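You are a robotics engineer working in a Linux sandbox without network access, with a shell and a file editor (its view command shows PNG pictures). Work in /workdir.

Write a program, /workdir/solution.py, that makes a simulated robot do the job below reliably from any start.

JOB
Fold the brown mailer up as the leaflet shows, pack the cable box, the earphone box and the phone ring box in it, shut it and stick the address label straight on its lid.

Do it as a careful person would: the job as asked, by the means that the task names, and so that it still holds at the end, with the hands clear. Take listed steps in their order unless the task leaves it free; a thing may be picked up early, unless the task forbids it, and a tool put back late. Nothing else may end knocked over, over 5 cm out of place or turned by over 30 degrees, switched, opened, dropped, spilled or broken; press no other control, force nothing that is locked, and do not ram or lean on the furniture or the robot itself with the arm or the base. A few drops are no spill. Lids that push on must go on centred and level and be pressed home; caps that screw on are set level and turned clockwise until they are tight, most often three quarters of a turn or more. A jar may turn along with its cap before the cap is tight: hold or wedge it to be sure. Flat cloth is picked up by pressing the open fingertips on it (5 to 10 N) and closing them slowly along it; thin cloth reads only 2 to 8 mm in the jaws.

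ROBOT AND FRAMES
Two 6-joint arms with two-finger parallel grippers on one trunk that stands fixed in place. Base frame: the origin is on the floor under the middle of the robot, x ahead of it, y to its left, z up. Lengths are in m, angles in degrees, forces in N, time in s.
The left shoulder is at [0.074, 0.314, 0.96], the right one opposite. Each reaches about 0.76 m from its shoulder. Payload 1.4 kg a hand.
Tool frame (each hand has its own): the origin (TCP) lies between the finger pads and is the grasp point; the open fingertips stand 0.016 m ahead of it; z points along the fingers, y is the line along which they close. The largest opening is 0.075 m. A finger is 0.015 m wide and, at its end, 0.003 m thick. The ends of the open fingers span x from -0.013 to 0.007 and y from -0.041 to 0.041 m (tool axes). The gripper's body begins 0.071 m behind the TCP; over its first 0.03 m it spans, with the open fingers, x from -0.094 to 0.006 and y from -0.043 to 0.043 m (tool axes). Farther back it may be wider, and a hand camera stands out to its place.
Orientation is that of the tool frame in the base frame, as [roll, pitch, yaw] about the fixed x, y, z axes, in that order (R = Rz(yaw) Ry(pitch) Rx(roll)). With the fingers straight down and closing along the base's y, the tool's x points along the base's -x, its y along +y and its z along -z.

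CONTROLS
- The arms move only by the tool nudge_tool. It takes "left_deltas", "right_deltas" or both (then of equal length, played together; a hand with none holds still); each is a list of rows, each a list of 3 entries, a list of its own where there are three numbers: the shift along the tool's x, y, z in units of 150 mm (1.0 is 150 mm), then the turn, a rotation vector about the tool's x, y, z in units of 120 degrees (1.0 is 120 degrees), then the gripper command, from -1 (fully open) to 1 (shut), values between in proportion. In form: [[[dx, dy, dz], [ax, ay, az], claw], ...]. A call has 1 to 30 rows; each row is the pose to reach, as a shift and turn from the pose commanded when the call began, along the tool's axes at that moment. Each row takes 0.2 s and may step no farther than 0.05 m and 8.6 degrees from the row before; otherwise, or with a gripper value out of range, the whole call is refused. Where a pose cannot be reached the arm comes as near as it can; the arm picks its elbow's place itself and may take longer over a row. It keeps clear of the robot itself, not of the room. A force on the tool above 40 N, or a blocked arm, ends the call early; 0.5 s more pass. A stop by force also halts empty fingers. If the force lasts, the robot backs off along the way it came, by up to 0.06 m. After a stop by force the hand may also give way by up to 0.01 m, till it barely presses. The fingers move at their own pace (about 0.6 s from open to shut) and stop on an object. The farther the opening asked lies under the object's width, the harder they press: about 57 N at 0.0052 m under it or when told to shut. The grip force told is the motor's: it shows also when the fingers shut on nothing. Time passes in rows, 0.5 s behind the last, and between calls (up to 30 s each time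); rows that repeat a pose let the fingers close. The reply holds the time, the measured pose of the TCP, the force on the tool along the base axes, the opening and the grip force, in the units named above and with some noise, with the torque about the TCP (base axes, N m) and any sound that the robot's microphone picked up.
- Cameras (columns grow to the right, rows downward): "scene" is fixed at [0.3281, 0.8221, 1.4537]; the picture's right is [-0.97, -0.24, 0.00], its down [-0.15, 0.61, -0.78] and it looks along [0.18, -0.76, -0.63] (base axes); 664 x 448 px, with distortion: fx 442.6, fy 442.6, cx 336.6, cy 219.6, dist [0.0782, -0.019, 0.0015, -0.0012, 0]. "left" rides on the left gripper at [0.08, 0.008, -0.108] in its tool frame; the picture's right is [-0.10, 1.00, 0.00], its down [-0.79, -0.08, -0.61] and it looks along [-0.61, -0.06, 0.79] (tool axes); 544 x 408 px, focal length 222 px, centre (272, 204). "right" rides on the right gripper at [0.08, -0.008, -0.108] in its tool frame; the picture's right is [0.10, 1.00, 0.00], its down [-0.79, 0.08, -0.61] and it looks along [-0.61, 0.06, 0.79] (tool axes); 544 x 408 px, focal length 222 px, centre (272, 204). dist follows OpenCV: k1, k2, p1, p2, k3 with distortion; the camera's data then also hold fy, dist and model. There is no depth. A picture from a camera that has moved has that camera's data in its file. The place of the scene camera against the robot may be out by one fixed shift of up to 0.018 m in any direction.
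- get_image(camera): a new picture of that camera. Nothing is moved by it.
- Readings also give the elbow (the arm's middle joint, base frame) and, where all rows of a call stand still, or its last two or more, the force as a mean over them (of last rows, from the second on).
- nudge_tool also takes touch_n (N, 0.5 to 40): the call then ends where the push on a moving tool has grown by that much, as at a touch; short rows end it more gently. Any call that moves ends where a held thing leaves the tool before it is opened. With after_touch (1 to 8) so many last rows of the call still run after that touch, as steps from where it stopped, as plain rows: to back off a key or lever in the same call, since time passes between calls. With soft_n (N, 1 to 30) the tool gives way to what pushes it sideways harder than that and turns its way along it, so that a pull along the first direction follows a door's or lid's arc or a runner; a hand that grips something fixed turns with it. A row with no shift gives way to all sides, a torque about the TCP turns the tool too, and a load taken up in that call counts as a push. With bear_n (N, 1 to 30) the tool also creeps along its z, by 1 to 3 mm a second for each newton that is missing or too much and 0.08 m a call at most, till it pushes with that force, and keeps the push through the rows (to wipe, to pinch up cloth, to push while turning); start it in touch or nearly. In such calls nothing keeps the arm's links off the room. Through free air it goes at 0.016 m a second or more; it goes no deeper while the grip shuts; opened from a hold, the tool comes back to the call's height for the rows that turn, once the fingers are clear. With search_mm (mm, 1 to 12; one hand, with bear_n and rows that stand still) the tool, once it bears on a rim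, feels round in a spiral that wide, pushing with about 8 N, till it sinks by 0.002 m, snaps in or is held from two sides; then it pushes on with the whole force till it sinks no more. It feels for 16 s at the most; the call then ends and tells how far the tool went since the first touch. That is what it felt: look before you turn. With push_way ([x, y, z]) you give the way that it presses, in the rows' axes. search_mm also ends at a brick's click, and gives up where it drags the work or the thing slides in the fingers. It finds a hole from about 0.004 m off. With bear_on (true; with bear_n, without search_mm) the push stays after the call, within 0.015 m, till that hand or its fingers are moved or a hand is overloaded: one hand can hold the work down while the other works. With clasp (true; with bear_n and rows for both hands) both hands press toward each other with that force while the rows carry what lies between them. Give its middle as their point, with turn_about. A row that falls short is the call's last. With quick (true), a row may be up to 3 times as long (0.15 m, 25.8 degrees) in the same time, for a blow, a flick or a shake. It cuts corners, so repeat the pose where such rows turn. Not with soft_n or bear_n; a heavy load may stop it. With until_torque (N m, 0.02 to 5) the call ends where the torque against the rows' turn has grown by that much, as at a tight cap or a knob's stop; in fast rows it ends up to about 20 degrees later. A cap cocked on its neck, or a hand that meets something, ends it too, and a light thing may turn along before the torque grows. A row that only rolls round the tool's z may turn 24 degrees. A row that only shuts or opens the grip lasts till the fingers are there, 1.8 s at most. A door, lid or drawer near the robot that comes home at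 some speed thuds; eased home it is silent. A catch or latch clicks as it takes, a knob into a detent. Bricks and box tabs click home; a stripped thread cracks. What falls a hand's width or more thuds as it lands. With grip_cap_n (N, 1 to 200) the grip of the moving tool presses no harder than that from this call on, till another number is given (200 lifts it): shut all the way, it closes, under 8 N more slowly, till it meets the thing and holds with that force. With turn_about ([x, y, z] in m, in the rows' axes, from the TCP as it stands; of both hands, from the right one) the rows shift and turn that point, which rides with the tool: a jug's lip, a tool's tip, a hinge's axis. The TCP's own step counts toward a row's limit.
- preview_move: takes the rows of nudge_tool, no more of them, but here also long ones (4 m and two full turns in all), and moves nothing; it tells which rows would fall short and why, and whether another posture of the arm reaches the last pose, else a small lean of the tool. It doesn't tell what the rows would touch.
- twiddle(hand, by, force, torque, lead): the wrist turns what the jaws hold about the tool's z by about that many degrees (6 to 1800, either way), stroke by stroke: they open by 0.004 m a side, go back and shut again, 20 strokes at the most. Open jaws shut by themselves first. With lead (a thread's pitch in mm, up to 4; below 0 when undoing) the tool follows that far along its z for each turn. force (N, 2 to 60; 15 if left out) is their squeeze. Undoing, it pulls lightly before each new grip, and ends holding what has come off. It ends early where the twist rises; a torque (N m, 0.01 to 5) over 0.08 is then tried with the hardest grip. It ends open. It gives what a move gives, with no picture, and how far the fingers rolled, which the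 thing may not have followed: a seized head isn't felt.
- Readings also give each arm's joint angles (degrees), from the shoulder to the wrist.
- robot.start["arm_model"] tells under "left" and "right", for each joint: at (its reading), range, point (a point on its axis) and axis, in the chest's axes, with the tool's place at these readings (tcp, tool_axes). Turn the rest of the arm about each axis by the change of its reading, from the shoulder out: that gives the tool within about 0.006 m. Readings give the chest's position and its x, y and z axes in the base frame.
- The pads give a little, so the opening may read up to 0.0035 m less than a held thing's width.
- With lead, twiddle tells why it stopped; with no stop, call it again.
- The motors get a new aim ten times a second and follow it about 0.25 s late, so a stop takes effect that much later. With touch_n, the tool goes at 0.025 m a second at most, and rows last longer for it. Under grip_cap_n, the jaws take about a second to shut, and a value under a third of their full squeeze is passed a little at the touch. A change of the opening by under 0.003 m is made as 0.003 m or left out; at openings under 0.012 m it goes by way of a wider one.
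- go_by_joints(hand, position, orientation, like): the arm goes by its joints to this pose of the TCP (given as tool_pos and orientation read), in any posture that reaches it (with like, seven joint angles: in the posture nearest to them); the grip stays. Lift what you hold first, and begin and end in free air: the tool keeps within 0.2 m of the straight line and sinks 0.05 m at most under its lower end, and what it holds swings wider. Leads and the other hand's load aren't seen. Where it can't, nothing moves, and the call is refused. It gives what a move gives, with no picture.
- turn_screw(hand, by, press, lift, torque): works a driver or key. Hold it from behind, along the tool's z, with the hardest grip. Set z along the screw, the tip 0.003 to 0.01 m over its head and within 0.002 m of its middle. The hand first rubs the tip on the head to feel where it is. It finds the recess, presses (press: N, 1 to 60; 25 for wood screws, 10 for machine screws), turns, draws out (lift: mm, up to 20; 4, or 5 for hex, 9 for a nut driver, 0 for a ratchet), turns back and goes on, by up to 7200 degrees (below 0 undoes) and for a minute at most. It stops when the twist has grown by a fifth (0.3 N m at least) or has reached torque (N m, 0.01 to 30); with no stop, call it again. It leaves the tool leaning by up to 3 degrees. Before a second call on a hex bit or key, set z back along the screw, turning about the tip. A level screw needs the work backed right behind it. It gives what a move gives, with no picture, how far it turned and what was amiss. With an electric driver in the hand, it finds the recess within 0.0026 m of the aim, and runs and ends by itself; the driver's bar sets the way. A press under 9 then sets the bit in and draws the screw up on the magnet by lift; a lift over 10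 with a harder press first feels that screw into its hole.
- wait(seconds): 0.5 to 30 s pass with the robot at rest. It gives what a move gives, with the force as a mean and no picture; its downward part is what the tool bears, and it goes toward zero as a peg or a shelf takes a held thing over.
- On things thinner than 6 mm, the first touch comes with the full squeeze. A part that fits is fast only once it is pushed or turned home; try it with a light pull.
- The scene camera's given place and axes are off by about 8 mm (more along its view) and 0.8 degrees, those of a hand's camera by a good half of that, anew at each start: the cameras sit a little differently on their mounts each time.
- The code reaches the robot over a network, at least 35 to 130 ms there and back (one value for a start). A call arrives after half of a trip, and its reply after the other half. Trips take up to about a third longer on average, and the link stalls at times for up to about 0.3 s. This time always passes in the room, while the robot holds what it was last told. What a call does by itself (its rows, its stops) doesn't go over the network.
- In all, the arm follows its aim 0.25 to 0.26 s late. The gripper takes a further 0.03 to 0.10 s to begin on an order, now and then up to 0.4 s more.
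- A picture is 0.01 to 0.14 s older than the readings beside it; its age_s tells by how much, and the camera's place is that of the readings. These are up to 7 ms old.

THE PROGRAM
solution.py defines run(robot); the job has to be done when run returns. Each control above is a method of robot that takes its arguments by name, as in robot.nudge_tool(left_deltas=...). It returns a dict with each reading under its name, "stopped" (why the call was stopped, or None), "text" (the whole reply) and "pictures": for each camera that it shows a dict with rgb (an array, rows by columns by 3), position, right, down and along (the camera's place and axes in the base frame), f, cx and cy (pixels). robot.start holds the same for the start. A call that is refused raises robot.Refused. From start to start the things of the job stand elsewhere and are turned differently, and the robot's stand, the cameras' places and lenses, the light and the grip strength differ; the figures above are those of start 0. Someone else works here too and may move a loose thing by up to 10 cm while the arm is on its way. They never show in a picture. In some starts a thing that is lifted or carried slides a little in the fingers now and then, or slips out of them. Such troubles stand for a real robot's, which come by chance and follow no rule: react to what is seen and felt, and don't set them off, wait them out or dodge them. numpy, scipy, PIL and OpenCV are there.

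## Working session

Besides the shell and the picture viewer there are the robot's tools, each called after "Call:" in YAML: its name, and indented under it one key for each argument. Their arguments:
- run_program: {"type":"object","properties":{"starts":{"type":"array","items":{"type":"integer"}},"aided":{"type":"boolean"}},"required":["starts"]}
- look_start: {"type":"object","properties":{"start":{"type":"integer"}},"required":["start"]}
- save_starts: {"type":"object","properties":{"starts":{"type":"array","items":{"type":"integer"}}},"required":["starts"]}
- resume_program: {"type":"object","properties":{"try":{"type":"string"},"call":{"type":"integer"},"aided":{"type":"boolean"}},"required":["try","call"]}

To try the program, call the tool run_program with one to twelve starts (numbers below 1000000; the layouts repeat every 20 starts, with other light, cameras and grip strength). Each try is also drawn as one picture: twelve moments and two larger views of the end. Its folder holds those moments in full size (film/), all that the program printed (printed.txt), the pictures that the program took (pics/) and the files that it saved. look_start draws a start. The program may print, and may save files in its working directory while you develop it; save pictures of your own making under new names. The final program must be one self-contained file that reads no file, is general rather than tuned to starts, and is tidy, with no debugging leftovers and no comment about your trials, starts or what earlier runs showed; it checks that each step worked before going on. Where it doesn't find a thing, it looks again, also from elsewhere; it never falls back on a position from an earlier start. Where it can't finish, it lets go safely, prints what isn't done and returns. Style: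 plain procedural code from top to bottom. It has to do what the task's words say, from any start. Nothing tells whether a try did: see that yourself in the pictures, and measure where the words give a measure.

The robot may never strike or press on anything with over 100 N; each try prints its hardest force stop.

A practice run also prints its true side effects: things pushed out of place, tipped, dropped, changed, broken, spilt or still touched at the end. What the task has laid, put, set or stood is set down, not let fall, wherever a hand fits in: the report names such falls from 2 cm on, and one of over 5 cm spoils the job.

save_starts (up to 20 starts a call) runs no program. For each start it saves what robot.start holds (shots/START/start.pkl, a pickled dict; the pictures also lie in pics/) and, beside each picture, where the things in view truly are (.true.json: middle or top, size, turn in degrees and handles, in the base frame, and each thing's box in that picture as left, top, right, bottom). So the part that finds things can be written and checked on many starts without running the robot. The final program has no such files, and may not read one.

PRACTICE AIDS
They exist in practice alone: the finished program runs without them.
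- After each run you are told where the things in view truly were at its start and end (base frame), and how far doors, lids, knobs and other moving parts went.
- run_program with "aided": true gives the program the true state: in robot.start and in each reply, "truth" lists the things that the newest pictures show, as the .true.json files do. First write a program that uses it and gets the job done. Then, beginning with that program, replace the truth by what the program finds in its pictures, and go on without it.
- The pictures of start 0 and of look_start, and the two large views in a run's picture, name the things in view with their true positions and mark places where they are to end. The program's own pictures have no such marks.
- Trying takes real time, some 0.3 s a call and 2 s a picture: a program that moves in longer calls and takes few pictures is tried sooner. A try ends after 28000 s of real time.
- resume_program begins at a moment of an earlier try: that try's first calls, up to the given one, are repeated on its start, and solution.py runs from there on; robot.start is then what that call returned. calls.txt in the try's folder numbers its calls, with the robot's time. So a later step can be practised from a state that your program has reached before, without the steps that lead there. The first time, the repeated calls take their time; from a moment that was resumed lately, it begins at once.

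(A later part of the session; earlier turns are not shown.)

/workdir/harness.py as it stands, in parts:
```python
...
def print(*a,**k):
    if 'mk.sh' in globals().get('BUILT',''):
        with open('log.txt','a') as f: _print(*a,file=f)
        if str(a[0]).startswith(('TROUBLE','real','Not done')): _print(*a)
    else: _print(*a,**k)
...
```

View /workdir/v/a.png

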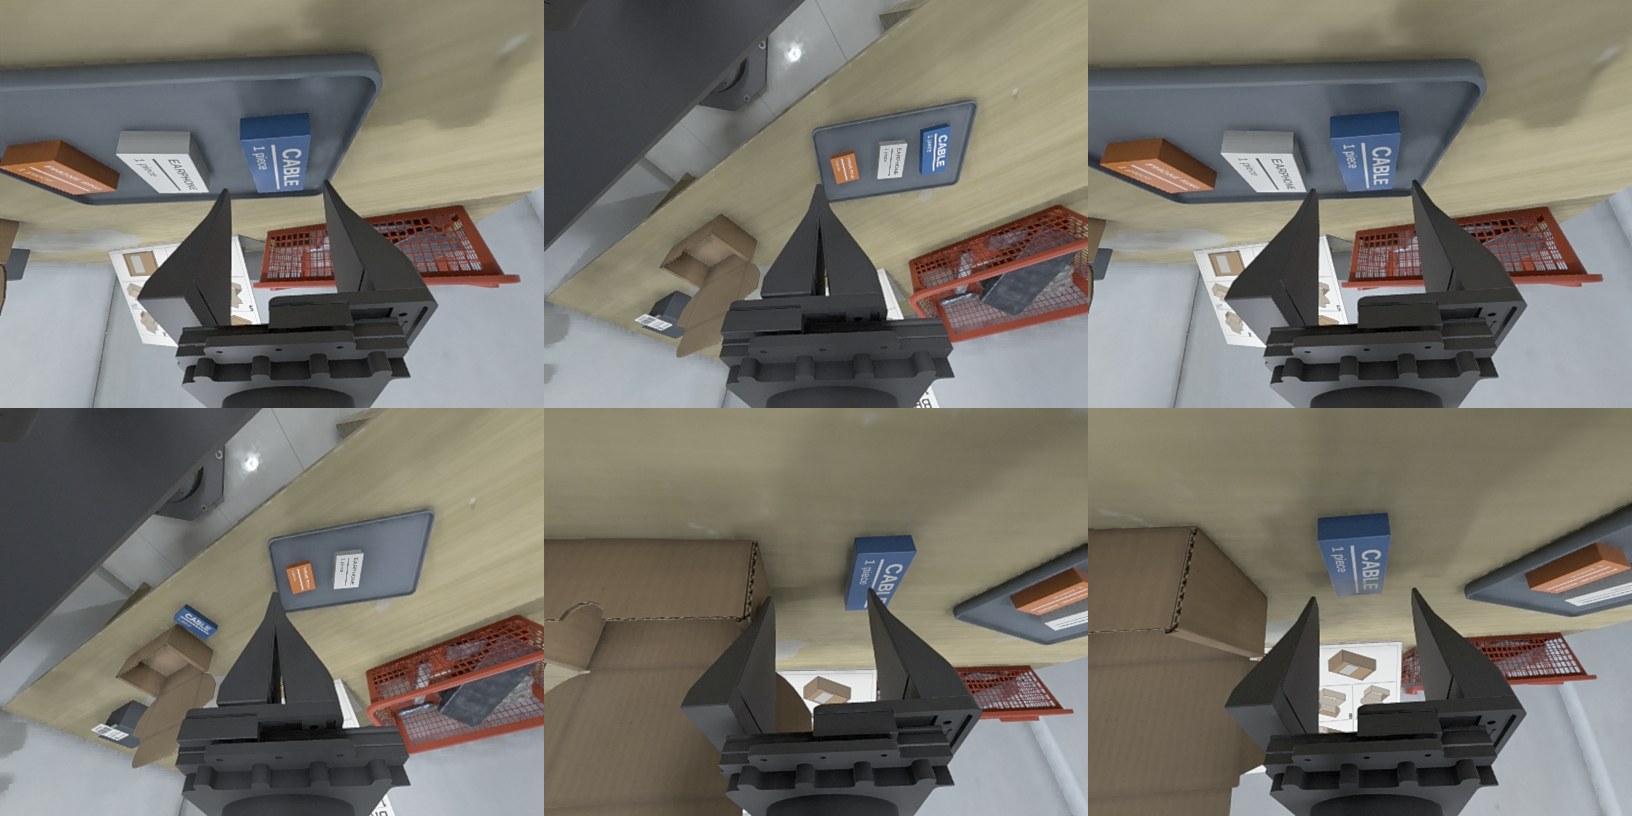

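```bash
cd /workdir && cat > solution.py <<'E'
import numpy as np
from scipy.spatial.transform import Rotation as Ro
CAP=12
def run(robot):
    r=robot.start; R=Ro.from_euler('xyz',r['left_orientation'],degrees=True).as_matrix()
    def show(tag,r): print(tag,r['clock'],np.round(r['left_tool_pos'],3),r['left_gripper_width'],r['left_finger_force'],r['stopped'],r.get('heard'))
    def go(d,n,claw=1,**k):
        r=robot.nudge_tool(left_deltas=[[(np.array(d)*i/n@R/150).tolist(),[0,0,0],claw] for i in range(1,n+1)],**k); show(str(d),r); return r
    def truth():
        t=robot.get_image(camera='left')['truth']; print([(x['name'],x['centre'],x['yaw'],x['tilt']) for x in t if x['name']=='cable box'])
    show('start',r); truth()
    go((0,0,0),2,grip_cap_n=CAP); truth()
    for k in range(3):
        go((0,0,30),2); truth(); go((0,0,60),3); go((0,-150,0),4); go((0,150,0),4); truth(); r=go((0,0,-90),5)
        if r['left_gripper_width']<.03: break
        go((0,0,0),3,-.6); go((0,0,0),2)
E
```

```text
(no output)
```

Call:
resume_program:
  try: "123_start501"
  call: 607
  aided: true

```text
start 501: the program ran to its end; ended at 616 s after 10 calls; force stops 0; side effects: none; picture: runs/124_start501/film.png
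truly, at the start (base frame, m): brown mailer middle [0.418, 0.043, 0.751], turned -58.0 degrees; cable box middle [0.438, 0.452, 0.762], turned -22.0 degrees; brown mailer inside top [0.422, 0.045, 0.753], turned -58.0 degrees; earphone box middle [0.406, 0.381, 0.762], turned -30.0 degrees; phone ring box middle [0.373, 0.31, 0.762], turned -19.0 degrees; address label middle [0.454, -0.355, 0.825], turned -88.0 degrees; label feeder middle [0.498, -0.354, 0.787], turned -88.0 degrees; picking tray middle [0.406, 0.381, 0.757], turned -25.0 degrees; brown mailer right front ear middle [0.408, -0.09, 0.751], turned to -0.0 degrees (shut 90.0, open 0.0); brown mailer right inner wall middle [0.514, -0.111, 0.751], turned to -0.0 degrees (shut 90.0, open 0.0); brown mailer left inner wall middle [0.323, 0.197, 0.751], turned to -0.0 degrees (shut 90.0, open 0.0); brown mailer right wall top middle [0.497, -0.085, 0.751], turned to -0.0 degrees (shut 90.0, open 0.0); brown mailer right outer wall middle [0.48, -0.057, 0.751], turned to -0.0 degrees (shut 90.0, open 0.0); brown mailer left wall top middle [0.339, 0.17, 0.751], turned to -0.0 degrees (shut 90.0, open 0.0)
truly, at the end (base frame, m): brown mailer middle [0.379, -0.046, 0.751], turned -89.0 degrees; cable box middle [0.438, 0.454, 0.762], turned -22.0 degrees; brown mailer inside top [0.383, -0.046, 0.753], turned -89.0 degrees; earphone box middle [0.406, 0.383, 0.762], turned -30.0 degrees; phone ring box middle [0.373, 0.312, 0.762], turned -19.0 degrees; address label middle [0.454, -0.355, 0.825], turned -88.0 degrees; picking tray middle [0.406, 0.383, 0.757], turned -25.0 degrees; brown mailer right lid wing middle [0.433, -0.143, 0.86], turned to -1.3 degrees (shut 90.0, open 0.0); brown mailer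 right wall top middle [0.381, -0.131, 0.809], turned to 91.5 degrees (shut 90.0, open 0.0); brown mailer right outer wall middle [0.381, -0.135, 0.781], turned to 89.5 degrees (shut 90.0, open 0.0); brown mailer right inner wall middle [0.381, -0.127, 0.781], turned to 87.8 degrees (shut 90.0, open 0.0); label feeder middle [0.498, -0.354, 0.787], turned -88.0 degrees; brown mailer tuck flap middle [0.431, -0.045, 0.935], turned to 0.9 degrees (shut 90.0, open 0.0); small flat parcel middle [0.751, 0.534, 0.761], turned -108.0 degrees; brown mailer lid middle [0.43, -0.045, 0.859], turned to -1.0 degrees (shut 90.0, open 0.0); brown mailer front wall middle [0.327, -0.047, 0.78], turned to 90.2 degrees (shut 90.0, open 0.0)
truly, parts that move: brown mailer right front ear turns from 90 (shut) to 0 (open) degrees: -0 at the start, -1.5 to 172 on the way, 89.5 at the end; brown mailer right inner wall turns from 90 (shut) to 0 (open) degrees: -0 at the start, -0 to 109.1 on the way, 87.8 at the end; brown mailer left inner wall turns from 90 (shut) to 0 (open) degrees: -0 at the start, -0 to 110.6 on the way, 98.3 at the end; brown mailer right wall top turns from 90 (shut) to 0 (open) degrees: -0 at the start, -0 to 98.3 on the way, 91.5 at the end; brown mailer right outer wall turns from 90 (shut) to 0 (open) degrees: -0 at the start, -0 to 90.6 on the way, 89.5 at the end; brown mailer left wall top turns from 90 (shut) to 0 (open) degrees: -0 at the start, -0.2 to 81.1 on the way, 80.9 at the end; brown mailer left outer wall turns from 90 (shut) to 0 (open) degrees: -0 at the start, -3.1 to 90.9 on the way, 89.6 at the end; brown mailer left back ear turns from 90 (shut) to 0 (open) degrees: 0 at the start, -44.1 to 172 on the way, 89.5 at the end
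start 603.6 [0.434 0.452 0.792] 0.0636 0.0 None None
[('cable box', [0.438, 0.454, 0.762], -22.0, 0)]
(0, 0, 0) 608.3 [0.433 0.452 0.79 ] 0.0 44.5 None None
[('cable box', [0.438, 0.454, 0.762], -22.0, 0)]
(0, 0, 30) 609.5 [0.433 0.451 0.816] 0.0 44.2 None None
[('cable box', [0.438, 0.454, 0.762], -22.0, 0)]
(0, 0, 60) 610.9 [0.432 0.45  0.876] 0.0 43.9 None None
(0, -150, 0) 612.3 [0.434 0.301 0.878] 0.0 44.5 None None
(0, 150, 0) 613.7 [0.433 0.452 0.879] 0.0 44.2 None None
[('cable box', [0.438, 0.454, 0.762], -22.0, 0)]
(0, 0, -90) 615.5 [0.433 0.452 0.791] 0.0 44.2 None None
```

Call:
resume_program:
  try: "123_start501"
  call: 609
  aided: true

```text
start 501: the program ran to its end; ended at 641 s after 30 calls; force stops 0; side effects: ob cable is still touched; picture: runs/125_start501/film.png
truly, at the start (base frame, m): brown mailer middle [0.418, 0.043, 0.751], turned -58.0 degrees; cable box middle [0.438, 0.452, 0.762], turned -22.0 degrees; brown mailer inside top [0.422, 0.045, 0.753], turned -58.0 degrees; earphone box middle [0.406, 0.381, 0.762], turned -30.0 degrees; phone ring box middle [0.373, 0.31, 0.762], turned -19.0 degrees; address label middle [0.454, -0.355, 0.825], turned -88.0 degrees; label feeder middle [0.498, -0.354, 0.787], turned -88.0 degrees; picking tray middle [0.406, 0.381, 0.757], turned -25.0 degrees; brown mailer right front ear middle [0.408, -0.09, 0.751], turned to -0.0 degrees (shut 90.0, open 0.0); brown mailer right inner wall middle [0.514, -0.111, 0.751], turned to -0.0 degrees (shut 90.0, open 0.0); brown mailer left inner wall middle [0.323, 0.197, 0.751], turned to -0.0 degrees (shut 90.0, open 0.0); brown mailer right wall top middle [0.497, -0.085, 0.751], turned to -0.0 degrees (shut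 90.0, open 0.0); brown mailer right outer wall middle [0.48, -0.057, 0.751], turned to -0.0 degrees (shut 90.0, open 0.0); brown mailer left wall top middle [0.339, 0.17, 0.751], turned to -0.0 degrees (shut 90.0, open 0.0)
truly, at the end (base frame, m): brown mailer middle [0.379, -0.046, 0.751], turned -89.0 degrees; cable box middle [0.437, 0.452, 0.762], turned -21.0 degrees; brown mailer inside top [0.383, -0.046, 0.753], turned -89.0 degrees; earphone box middle [0.406, 0.383, 0.762], turned -30.0 degrees; phone ring box middle [0.373, 0.312, 0.762], turned -19.0 degrees; address label middle [0.454, -0.355, 0.825], turned -88.0 degrees; picking tray middle [0.406, 0.383, 0.757], turned -25.0 degrees; brown mailer right lid wing middle [0.433, -0.143, 0.86], turned to -1.3 degrees (shut 90.0, open 0.0); brown mailer right wall top middle [0.381, -0.131, 0.809], turned to 91.5 degrees (shut 90.0, open 0.0); brown mailer right outer wall middle [0.381, -0.135, 0.781], turned to 89.5 degrees (shut 90.0, open 0.0); brown mailer right inner wall middle [0.381, -0.127, 0.781], turned to 87.8 degrees (shut 90.0, open 0.0); label feeder middle [0.498, -0.354, 0.787], turned -88.0 degrees; brown mailer tuck flap middle [0.431, -0.045, 0.935], turned to 0.9 degrees (shut 90.0, open 0.0); small flat parcel middle [0.751, 0.534, 0.761], turned -108.0 degrees; brown mailer lid middle [0.43, -0.045, 0.859], turned to -1.0 degrees (shut 90.0, open 0.0); brown mailer front wall middle [0.327, -0.047, 0.78], turned to 90.2 degrees (shut 90.0, open 0.0)
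truly, parts that move: brown mailer right front ear turns from 90 (shut) to 0 (open) degrees: -0 at the start, -0 to -0 on the way, -0 at the end; brown mailer right inner wall turns from 90 (shut) to 0 (open) degrees: -0 at the start, -0 to 87.8 on the way, 87.8 at the end; brown mailer left inner wall turns from 90 (shut) to 0 (open) degrees: -0 at the start, -0 to 98.3 on the way, 98.3 at the end; brown mailer right wall top turns from 90 (shut) to 0 (open) degrees: -0 at the start, -0 to 91.5 on the way, 91.5 at the end; brown mailer right outer wall turns from 90 (shut) to 0 (open) degrees: -0 at the start, -0 to 89.5 on the way, 89.5 at the end; brown mailer left wall top turns from 90 (shut) to 0 (open) degrees: -0 at the start, -0 to 80.9 on the way, 80.9 at the end; brown mailer right lid wing turns from 90 (shut) to 0 (open) degrees: -1.3 at the start, -1.3 to -1.3 on the way, -1.3 at the end; brown mailer tuck flap turns from 90 (shut) to 0 (open) degrees: 0.9 at the start, 0.9 to 0.9 on the way, 0.9 at the end
start 604.9 [0.435 0.452 0.774] 0.0636 0.0 None None
[('cable box', [0.438, 0.454, 0.762], -22.0, 0)]
(0, 0, 0) 607.7 [0.434 0.452 0.772] 0.039 12.7 None None
[('cable box', [0.439, 0.454, 0.762], -21.0, 0)]
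(0, 0, 30) 608.8 [0.432 0.45  0.798] 0.039 12.4 None None
[('cable box', [0.435, 0.452, 0.787], -21.0, 1)]
(0, 0, 60) 610.2 [0.433 0.45  0.857] 0.039 12.1 None None
(0, -150, 0) 611.6 [0.432 0.301 0.858] 0.039 12.7 None None
(0, 150, 0) 613.0 [0.429 0.452 0.861] 0.039 12.4 None None
[('cable box', [0.433, 0.454, 0.851], -21.0, 1)]
(0, 0, -90) 614.8 [0.432 0.453 0.773] 0.039 12.8 None None
(0, 0, 0) 616.2 [0.433 0.453 0.773] 0.0601 0.0 None None
(0, 0, 0) 618.7 [0.434 0.452 0.773] 0.039 13.3 None None
(0, 0, 30) 619.7 [0.431 0.451 0.798] 0.039 13.8 None None
[('cable box', [0.434, 0.452, 0.787], -21.0, 1)]
(0, 0, 60) 621.0 [0.433 0.451 0.856] 0.039 13.4 None None
(0, -150, 0) 622.5 [0.434 0.3   0.857] 0.039 14.0 None None
(0, 150, 0) 623.9 [0.434 0.451 0.861] 0.039 13.4 None None
[('cable box', [0.437, 0.453, 0.851], -21.0, 0)]
(0, 0, -90) 625.7 [0.434 0.451 0.773] 0.039 13.7 None None
(0, 0, 0) 627.1 [0.435 0.451 0.772] 0.0601 0.1 None None
(0, 0, 0) 629.5 [0.435 0.45  0.772] 0.0394 8.0 None None
(0, 0, 30) 630.5 [0.431 0.449 0.797] 0.0394 8.3 None None
[('cable box', [0.434, 0.451, 0.787], -21.0, 0)]
(0, 0, 60) 631.9 [0.432 0.45  0.855] 0.0394 8.3 None None
(0, -150, 0) 633.3 [0.434 0.3   0.858] 0.0394 8.2 None None
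(0, 150, 0) 634.7 [0.432 0.45  0.858] 0.0394 8.6 None None
[('cable box', [0.435, 0.453, 0.849], -21.0, 0)]
(0, 0, -90) 636.6 [0.433 0.453 0.774] 0.0394 8.0 None None
(0, 0, 0) 638.0 [0.434 0.451 0.774] 0.0605 0.0 None None
(0, 0, 0) 640.5 [0.433 0.451 0.773] 0.039 13.4 None None
```

```bash
cd /workdir && cp snap/final_c.py solution.py; grep -n "S.tries" src/*.py | cut -c1-170; cat src/a_arm.py | sed -n '1,200p' | grep -nE -A9 "^def (arm_blocks|point_gap|gap|some|joined|sheet|slack)\b|^TIP|^FINGER" | cut -c1-330
```

```text
src/b_see.py:146:    return result.found>=6 and result.missed<(.25+.15*S.tries)*result.found
src/i_run.py:28:        S.tries=tries
33:TIP=np.array([0,0,16.])
34-PAD=np.array([0,0,4.])
35-def unit(v): return v/(np.linalg.norm(v,axis=-1,keepdims=True)+1e-12)
36-def rot(axis,degrees):
37-    """Rotation matrix for a turn about a unit axis."""
38-    x,y,z=axis; k=np.array([[0,-z,y],[z,0,-x],[-y,x,0.]]); t=np.radians(degrees)
39-    return np.eye(3)+np.sin(t)*k+(1-np.cos(t))*k@k
40-def arm(h,q):
41-    """Pose of the tool at joint angles q, with each joint's place, axis and link orientation."""
42-    s=SIDE[h]; R,t=np.eye(3),-300.*s*Y; places,axes,links=[],[],[]
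--
59:def slack(h,p,R):
60-    """How far the joints are from their limits at this pose, and the elbow from being straight."""
61-    q=joints(h,p,R)
62-    return -99 if q is None else min(*(q-JOINT_LOW),*(JOINT_HIGH-q),(q[2]-13.8)**2/150)
63-def read_pose(h,reading): return 1000*np.array(reading[h+'_tool_pos']),Rotation.from_euler('xyz',reading[h+'_orientation'],degrees=True).as_matrix()
64-"## Shapes"
65-"# Blocks round the right arm as (link, x from, x to, y from, y to, z from, z to); the first three follow the opening."
66-ARM_BLOCKS=np.array([(0,-15,8,-42,42,-10,16),(0,-50,8,-52,52,-40,-10),(0,-92,8,-62,62,-72,-48),(0,-96,8,-44,44,-103,-70),(0,-74,-14,-28,28,-190,-100),(0,62,100,-28,12,-140,-88),(0,0,70,-16,6,-125,-105),(1,-28,45,-26,26,-26,26),(2,-25,103,-28,28,-25,88),(3,0,280,-38,40,25,95),(4,-40,40,-42,42,0,300)],float)
67-"# A finger's sections as (z, x of its sloping side, thickness); its straight side is at x = 6.5."
68:FINGER_SECTIONS=np.array([(-70,-80,24),(-53,-62,22),(-43,-53,18.5),(-33,-44,14.5),(-24,-36,10.5),(-15.5,-29,7),(-8,-23,5.2),(-1,-16.8,4.3),(5,-11.4,3.6),(10,-6.9,3.3),(13,-1.5,3.2),(16,1,3.2)])
69-def finger_points():
70-    """Points spread over the finger on the side of +y, with the jaws shut."""
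71-    points=[]
72-    for z in np.arange(16,-70,-2.5):
73-        x0,thick=[np.interp(z,FINGER_SECTIONS[:,0],c) for c in FINGER_SECTIONS.T[1:]]
74-        for x in np.linspace(x0,6.5,int((6.5-x0)/4)+2): points+=[(x,0,z),(x,thick*(.35+.65*(x-x0)/(6.5-x0)),z)]
75-    return np.array(points)
76:FINGER=finger_points()
77:def arm_blocks(h,p,R,width):
78-    """Centres, axes and half sizes of the blocks round an arm."""
79-    p,R,places,_,links=arm(h,joints(h,p,R)); mirror=np.diag([1,SIDE[h],1]); link=ARM_BLOCKS[:,0].astype(int)
80-    spans=ARM_BLOCKS[:,1:].reshape(-1,3,2).copy(); spans[:3,1]-=np.array([-1,1])*(75-width)/2
81-    axes=(np.array([R,*links[4:0:-1]])@mirror)[link]
82-    return np.einsum('kij,kj->ki',axes,spans.mean(2))+np.array([p,*places[4:0:-1]])[link],axes,np.diff(spans)[...,0]/2
83-def blocks(*spans,origin=(0,0,0),R=np.eye(3)):
84-    """Blocks from their spans along the axes of a frame."""
85-    spans=np.array(spans,float).reshape(-1,3,2)
86-    return spans.mean(2)@R.T+origin,np.tile(R,(len(spans),1,1)),np.diff(spans)[...,0]/2
87:def some(shape,part): return tuple(x[part] for x in shape)
88:def joined(*shapes): return tuple(np.concatenate(x) for x in zip(*shapes))
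89:def gap(a,b):
90-    """Least distance between two sets of blocks, by separating axes."""
91-    A,B=np.broadcast_arrays(a[1].transpose(0,2,1)[:,None],b[1].transpose(0,2,1)[None])
92-    axes=np.concatenate([A,B,np.cross(A[:,:,:,None],B[:,:,None]).reshape(*A.shape[:2],9,3)],2)
93-    length=np.linalg.norm(axes,axis=-1,keepdims=True); axes=np.where(length>1e-3,axes/(length+1e-9),axes[:,:,:1])
94-    apart=abs(axes@(a[0][:,None]-b[0])[...,None])[...,0]
95-    return (apart-(abs(axes@a[1][:,None])*a[2][:,None,None]).sum(-1)-(abs(axes@b[1][None])*b[2][None,:,None]).sum(-1)).max(2).min()
96-TRUNK=blocks((-100,156,-500,500,740,850),(0,135,-365,-235,740,1000),(0,135,235,365,740,1000))
97-TABLE=blocks((150,1000,-900,900,700,TABLE_TOP))
98-def mailer_panels():
--
134:def sheet(fold):
135-    """Points spread over the whole mailer."""
136-    return np.vstack([PANEL_POINTS[name]@R.T+t for name,(R,t) in panel_frames(fold).items()])
137:def point_gap(points,shape):
138-    """Least distance, along their axes, from blocks to points."""
139-    return (abs((points-shape[0][:,None])@shape[1])-shape[2][:,None]).max(2).min()
```

```bash
cd /workdir && sed -n '1,30p' src/f_walls.py; grep -n -A8 "^def put_back\|^def shift_box\|^def clear_place\|^def let_go" src/*.py | cut -c1-300; cat dv.py | head -40
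```

```text
"## Getting ready"
def calibrate():
    """Learn the cameras' and joints' errors from the fingers and from the flat mailer."""
    park(*HANDS,width=75); views=pictures(*CAMERAS)
    for view in views[:2]:
        first=S.robot.start['pictures'][view.camera]['rgb']
        S.mounts[view.camera]=find_mount(view.camera,view.picture|{'rgb':np.maximum(view.picture['rgb'],first)})
    for view in views: learn_wood(view)
    result=locate('mailer','right',lambda more:find_blank(views+more[:1])); adopt(result); work_at(*result.x[:3])
    for spot,heading,pitch,lean in(((150,-20,130),30,15,0),((170,50,120),75,35,0),((140,20,110),0,12,35)):
        place=S.place; work_at(np.clip(place[0],330,400),place[1],-90)
        aims={h:[aim(h,np.multiply(spot,(s,1,1)),hand(heading*s,pitch,lean*s))] for h,s in SIDE.items()}
        work_at(*place); move(aims,step=45); look()
    park(*HANDS)
def note_obstacle(name,frames,*span): S.obstacles[name]=blocks(span,origin=frames[1][0],R=frames[0][0])
def survey():
    """Find what stands round the mailer."""
    S.obstacles={}
    note_obstacle('feeder',standing(locate('label','right',find_label).x),-62,62,-40,105,-75,3)
    note_obstacle('tray',standing(locate('tray','left',find_tray).x),-127,127,-77,77,0,21)
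    note_obstacle('leaflet',leaning(locate('leaflet','right',find_leaflet).x),-212,212,-5,300,-30,3)
    park(*HANDS); look()
def clearance(points,place):
    """How far points of the mailer are from the other things when it stands at this place."""
    return point_gap(points@rot(Z,place[2]).T+[*place[:2],TABLE_TOP],joined(*S.obstacles.values()))
def clear_place(xs,ys,yaws,fold,hardest,*shunned):
    """The place with the most room for the mailer and for the hardest aims of the next steps."""
    points,now=sheet(S.fold|fold),S.place
    def margins(place):
        work_at(*place); found=[1.5*clearance(points,place),30-abs(place[0]-xs[0])/6-abs(place[2]+90)/2,40-abs(place[1])/10]
src/f_walls.py:26:def clear_place(xs,ys,yaws,fold,hardest,*shunned):
src/f_walls.py-27-    """The place with the most room for the mailer and for the hardest aims of the next steps."""
src/f_walls.py-28-    points,now=sheet(S.fold|fold),S.place
src/f_walls.py-29-    def margins(place):
src/f_walls.py-30-        work_at(*place); found=[1.5*clearance(points,place),30-abs(place[0]-xs[0])/6-abs(place[2]+90)/2,40-abs(place[1])/10]
src/f_walls.py-31-        found+=[point_gap(mailer_points(),shape)/2 for shape in shunned]
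src/f_walls.py-32-        return found+[min(room(h,goal,goal.width or 0)) for h,goal in hardest()] if found[0]>0 else[found[0]-99]
src/f_walls.py-33-    place=best(itertools.product(xs,ys,yaws),margins); work_at(*now)
src/f_walls.py-34-    return np.array(place,float)
--
src/f_walls.py:65:def shift_box(goal):
src/f_walls.py-66-    """Carry the open box to a place by its front wall."""
src/f_walls.py-67-    h='right' if S.load else 'left'; S.box_place=goal
src/f_walls.py-68-    if(abs(S.place-goal)>(14,20,6)).any(): park(OTHER[h]); take_wall(h); carry(h,goal)
src/f_walls.py-69-    free_wall(h); park(*HANDS); look()
src/f_walls.py:70:def put_back():
src/f_walls.py-71-    """Take the mailer to the place where it is worked on, if it has strayed from there."""
src/f_walls.py-72-    flat=S.fold['front']<35; goal=S.flat_place if flat else S.box_place
src/f_walls.py-73-    if goal is None or S.grips or S.fold['rock'] or(abs(S.place-goal)<(26,26,9)).all(): return
src/f_walls.py-74-    dbg(print('   put back',S.place.round(),goal))
src/f_walls.py-75-    if flat or is_shut(): park(*HANDS); slide(goal)
src/f_walls.py-76-    elif S.fold['lid']<25: shift_box(goal)
src/f_walls.py-77-def square_up():
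src/f_walls.py-78-    def hardest(): return [('right',goal) for goal in(aim('right',(88,228,2),hand(0,17,50)),aim('right',(50,228,10),hand(0,25,8),60),under_flap(136,1),over_flap(30,220))]
--
src/h_lid.py:43:def let_go(h):
src/h_lid.py-44-    """Release whatever part of the mailer the hand holds."""
src/h_lid.py-45-    if h not in S.grips or S.grips[h][0]=='front': return free_wall(h)
src/h_lid.py-46-    del S.grips[h]; s,name=SIDE[h],h+' wing'; p,R=where(h); axes=frames_at({})['lid'][0]
src/h_lid.py-47-    if S.fold[name]<120: go(h,*[aim(h,p,R,40)]*2,aim(h,p-88*R[:,2],R),step=20)
src/h_lid.py-48-    else: go(h,*[aim(h,p,R,25)]*2,aim(h,p+axes@[15*s,4,10],R,60),aim(h,p+axes@[72*s,42,10],R),step=10); S.fold[name]=103
src/h_lid.py-49-def fold_wing(h):
src/h_lid.py-50-    """Swing a wing round and pinch it against the lid; the hand keeps that hold."""
src/h_lid.py-51-    s,name=SIDE[h],h+' wing'; tip=fingertip(s,60)
import sys,glob,pickle,json,time,os
for _f in sorted(glob.glob('/workdir/src/[a-z]_*.py'))+['/workdir/harness.py']: exec(compile(open(_f).read(),_f,'exec'))
def shots(run,start): return pickle.load(open('/workdir/runs/%03d_start%d/shots.pkl'%(run,start),'rb'))
def load(s):
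    S.tries=1
    vars(S).update(pickle.loads(pickle.dumps(s['S']))); S.reading=s['read']; D.truth=s['truth']; D.n=s['n']; D.tag=s['tag']
    return [make_view(c,p,s['read']) for c,p in s['pics'].items()]
def bgr(p): return (255*(p['rgb'][...,::-1]/255.)**.7).astype(np.uint8).copy()
def overlay(views,scale=1,masks=None):
    clues,found,d=S.clues; i=0; out=[]
    for v,c in zip(views,clues):
        im=cv2.resize(bgr(v.picture) if masks is None else cv2.cvtColor(((masks(v)+1)*100).astype(np.uint8),8),None,fx=2,fy=2)
        for k in range(len(c.seen)):
            p=(c.centre[k]+d[i]*c.normal[k]+.5)*2-.5; e=c.normal[k][::-1]*[1,-1]*4
            cv2.line(im,tuple(((p-e)*16).astype(int)),tuple(((p+e)*16).astype(int)),((0,255,0) if c.outline[k] else (255,255,0)) if found[i] else ((0,0,255) if c.outline[k] else (255,0,255)),1,cv2.LINE_AA,4); i+=1
        if v.camera=='scene' and len(c.seen): im=cv2.resize(cv2.getRectSubPix(im,(544,408),tuple(2*c.centre.mean(0))),None,fx=2,fy=2)
        out.append(cv2.resize(im,(int(544*scale),int(408*scale)),interpolation=cv2.INTER_AREA))
    return out
def save(I,n=3):
    while len(I)%n and len(I)>n: I.append(I[0]*0)
    cv2.imwrite('/workdir/v/a.png',np.vstack([np.hstack(I[i:i+n]) for i in range(0,len(I),n)]))
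def replay(s):
    """repeat a saved look"""
    global pictures
    views=load(s); old=pictures; pictures=lambda *c:views
    try: look(s['args'].get('expected',{}),*s['args'].get('others',()))
    except Trouble as e: print(e)
    pictures=old
    return views
```

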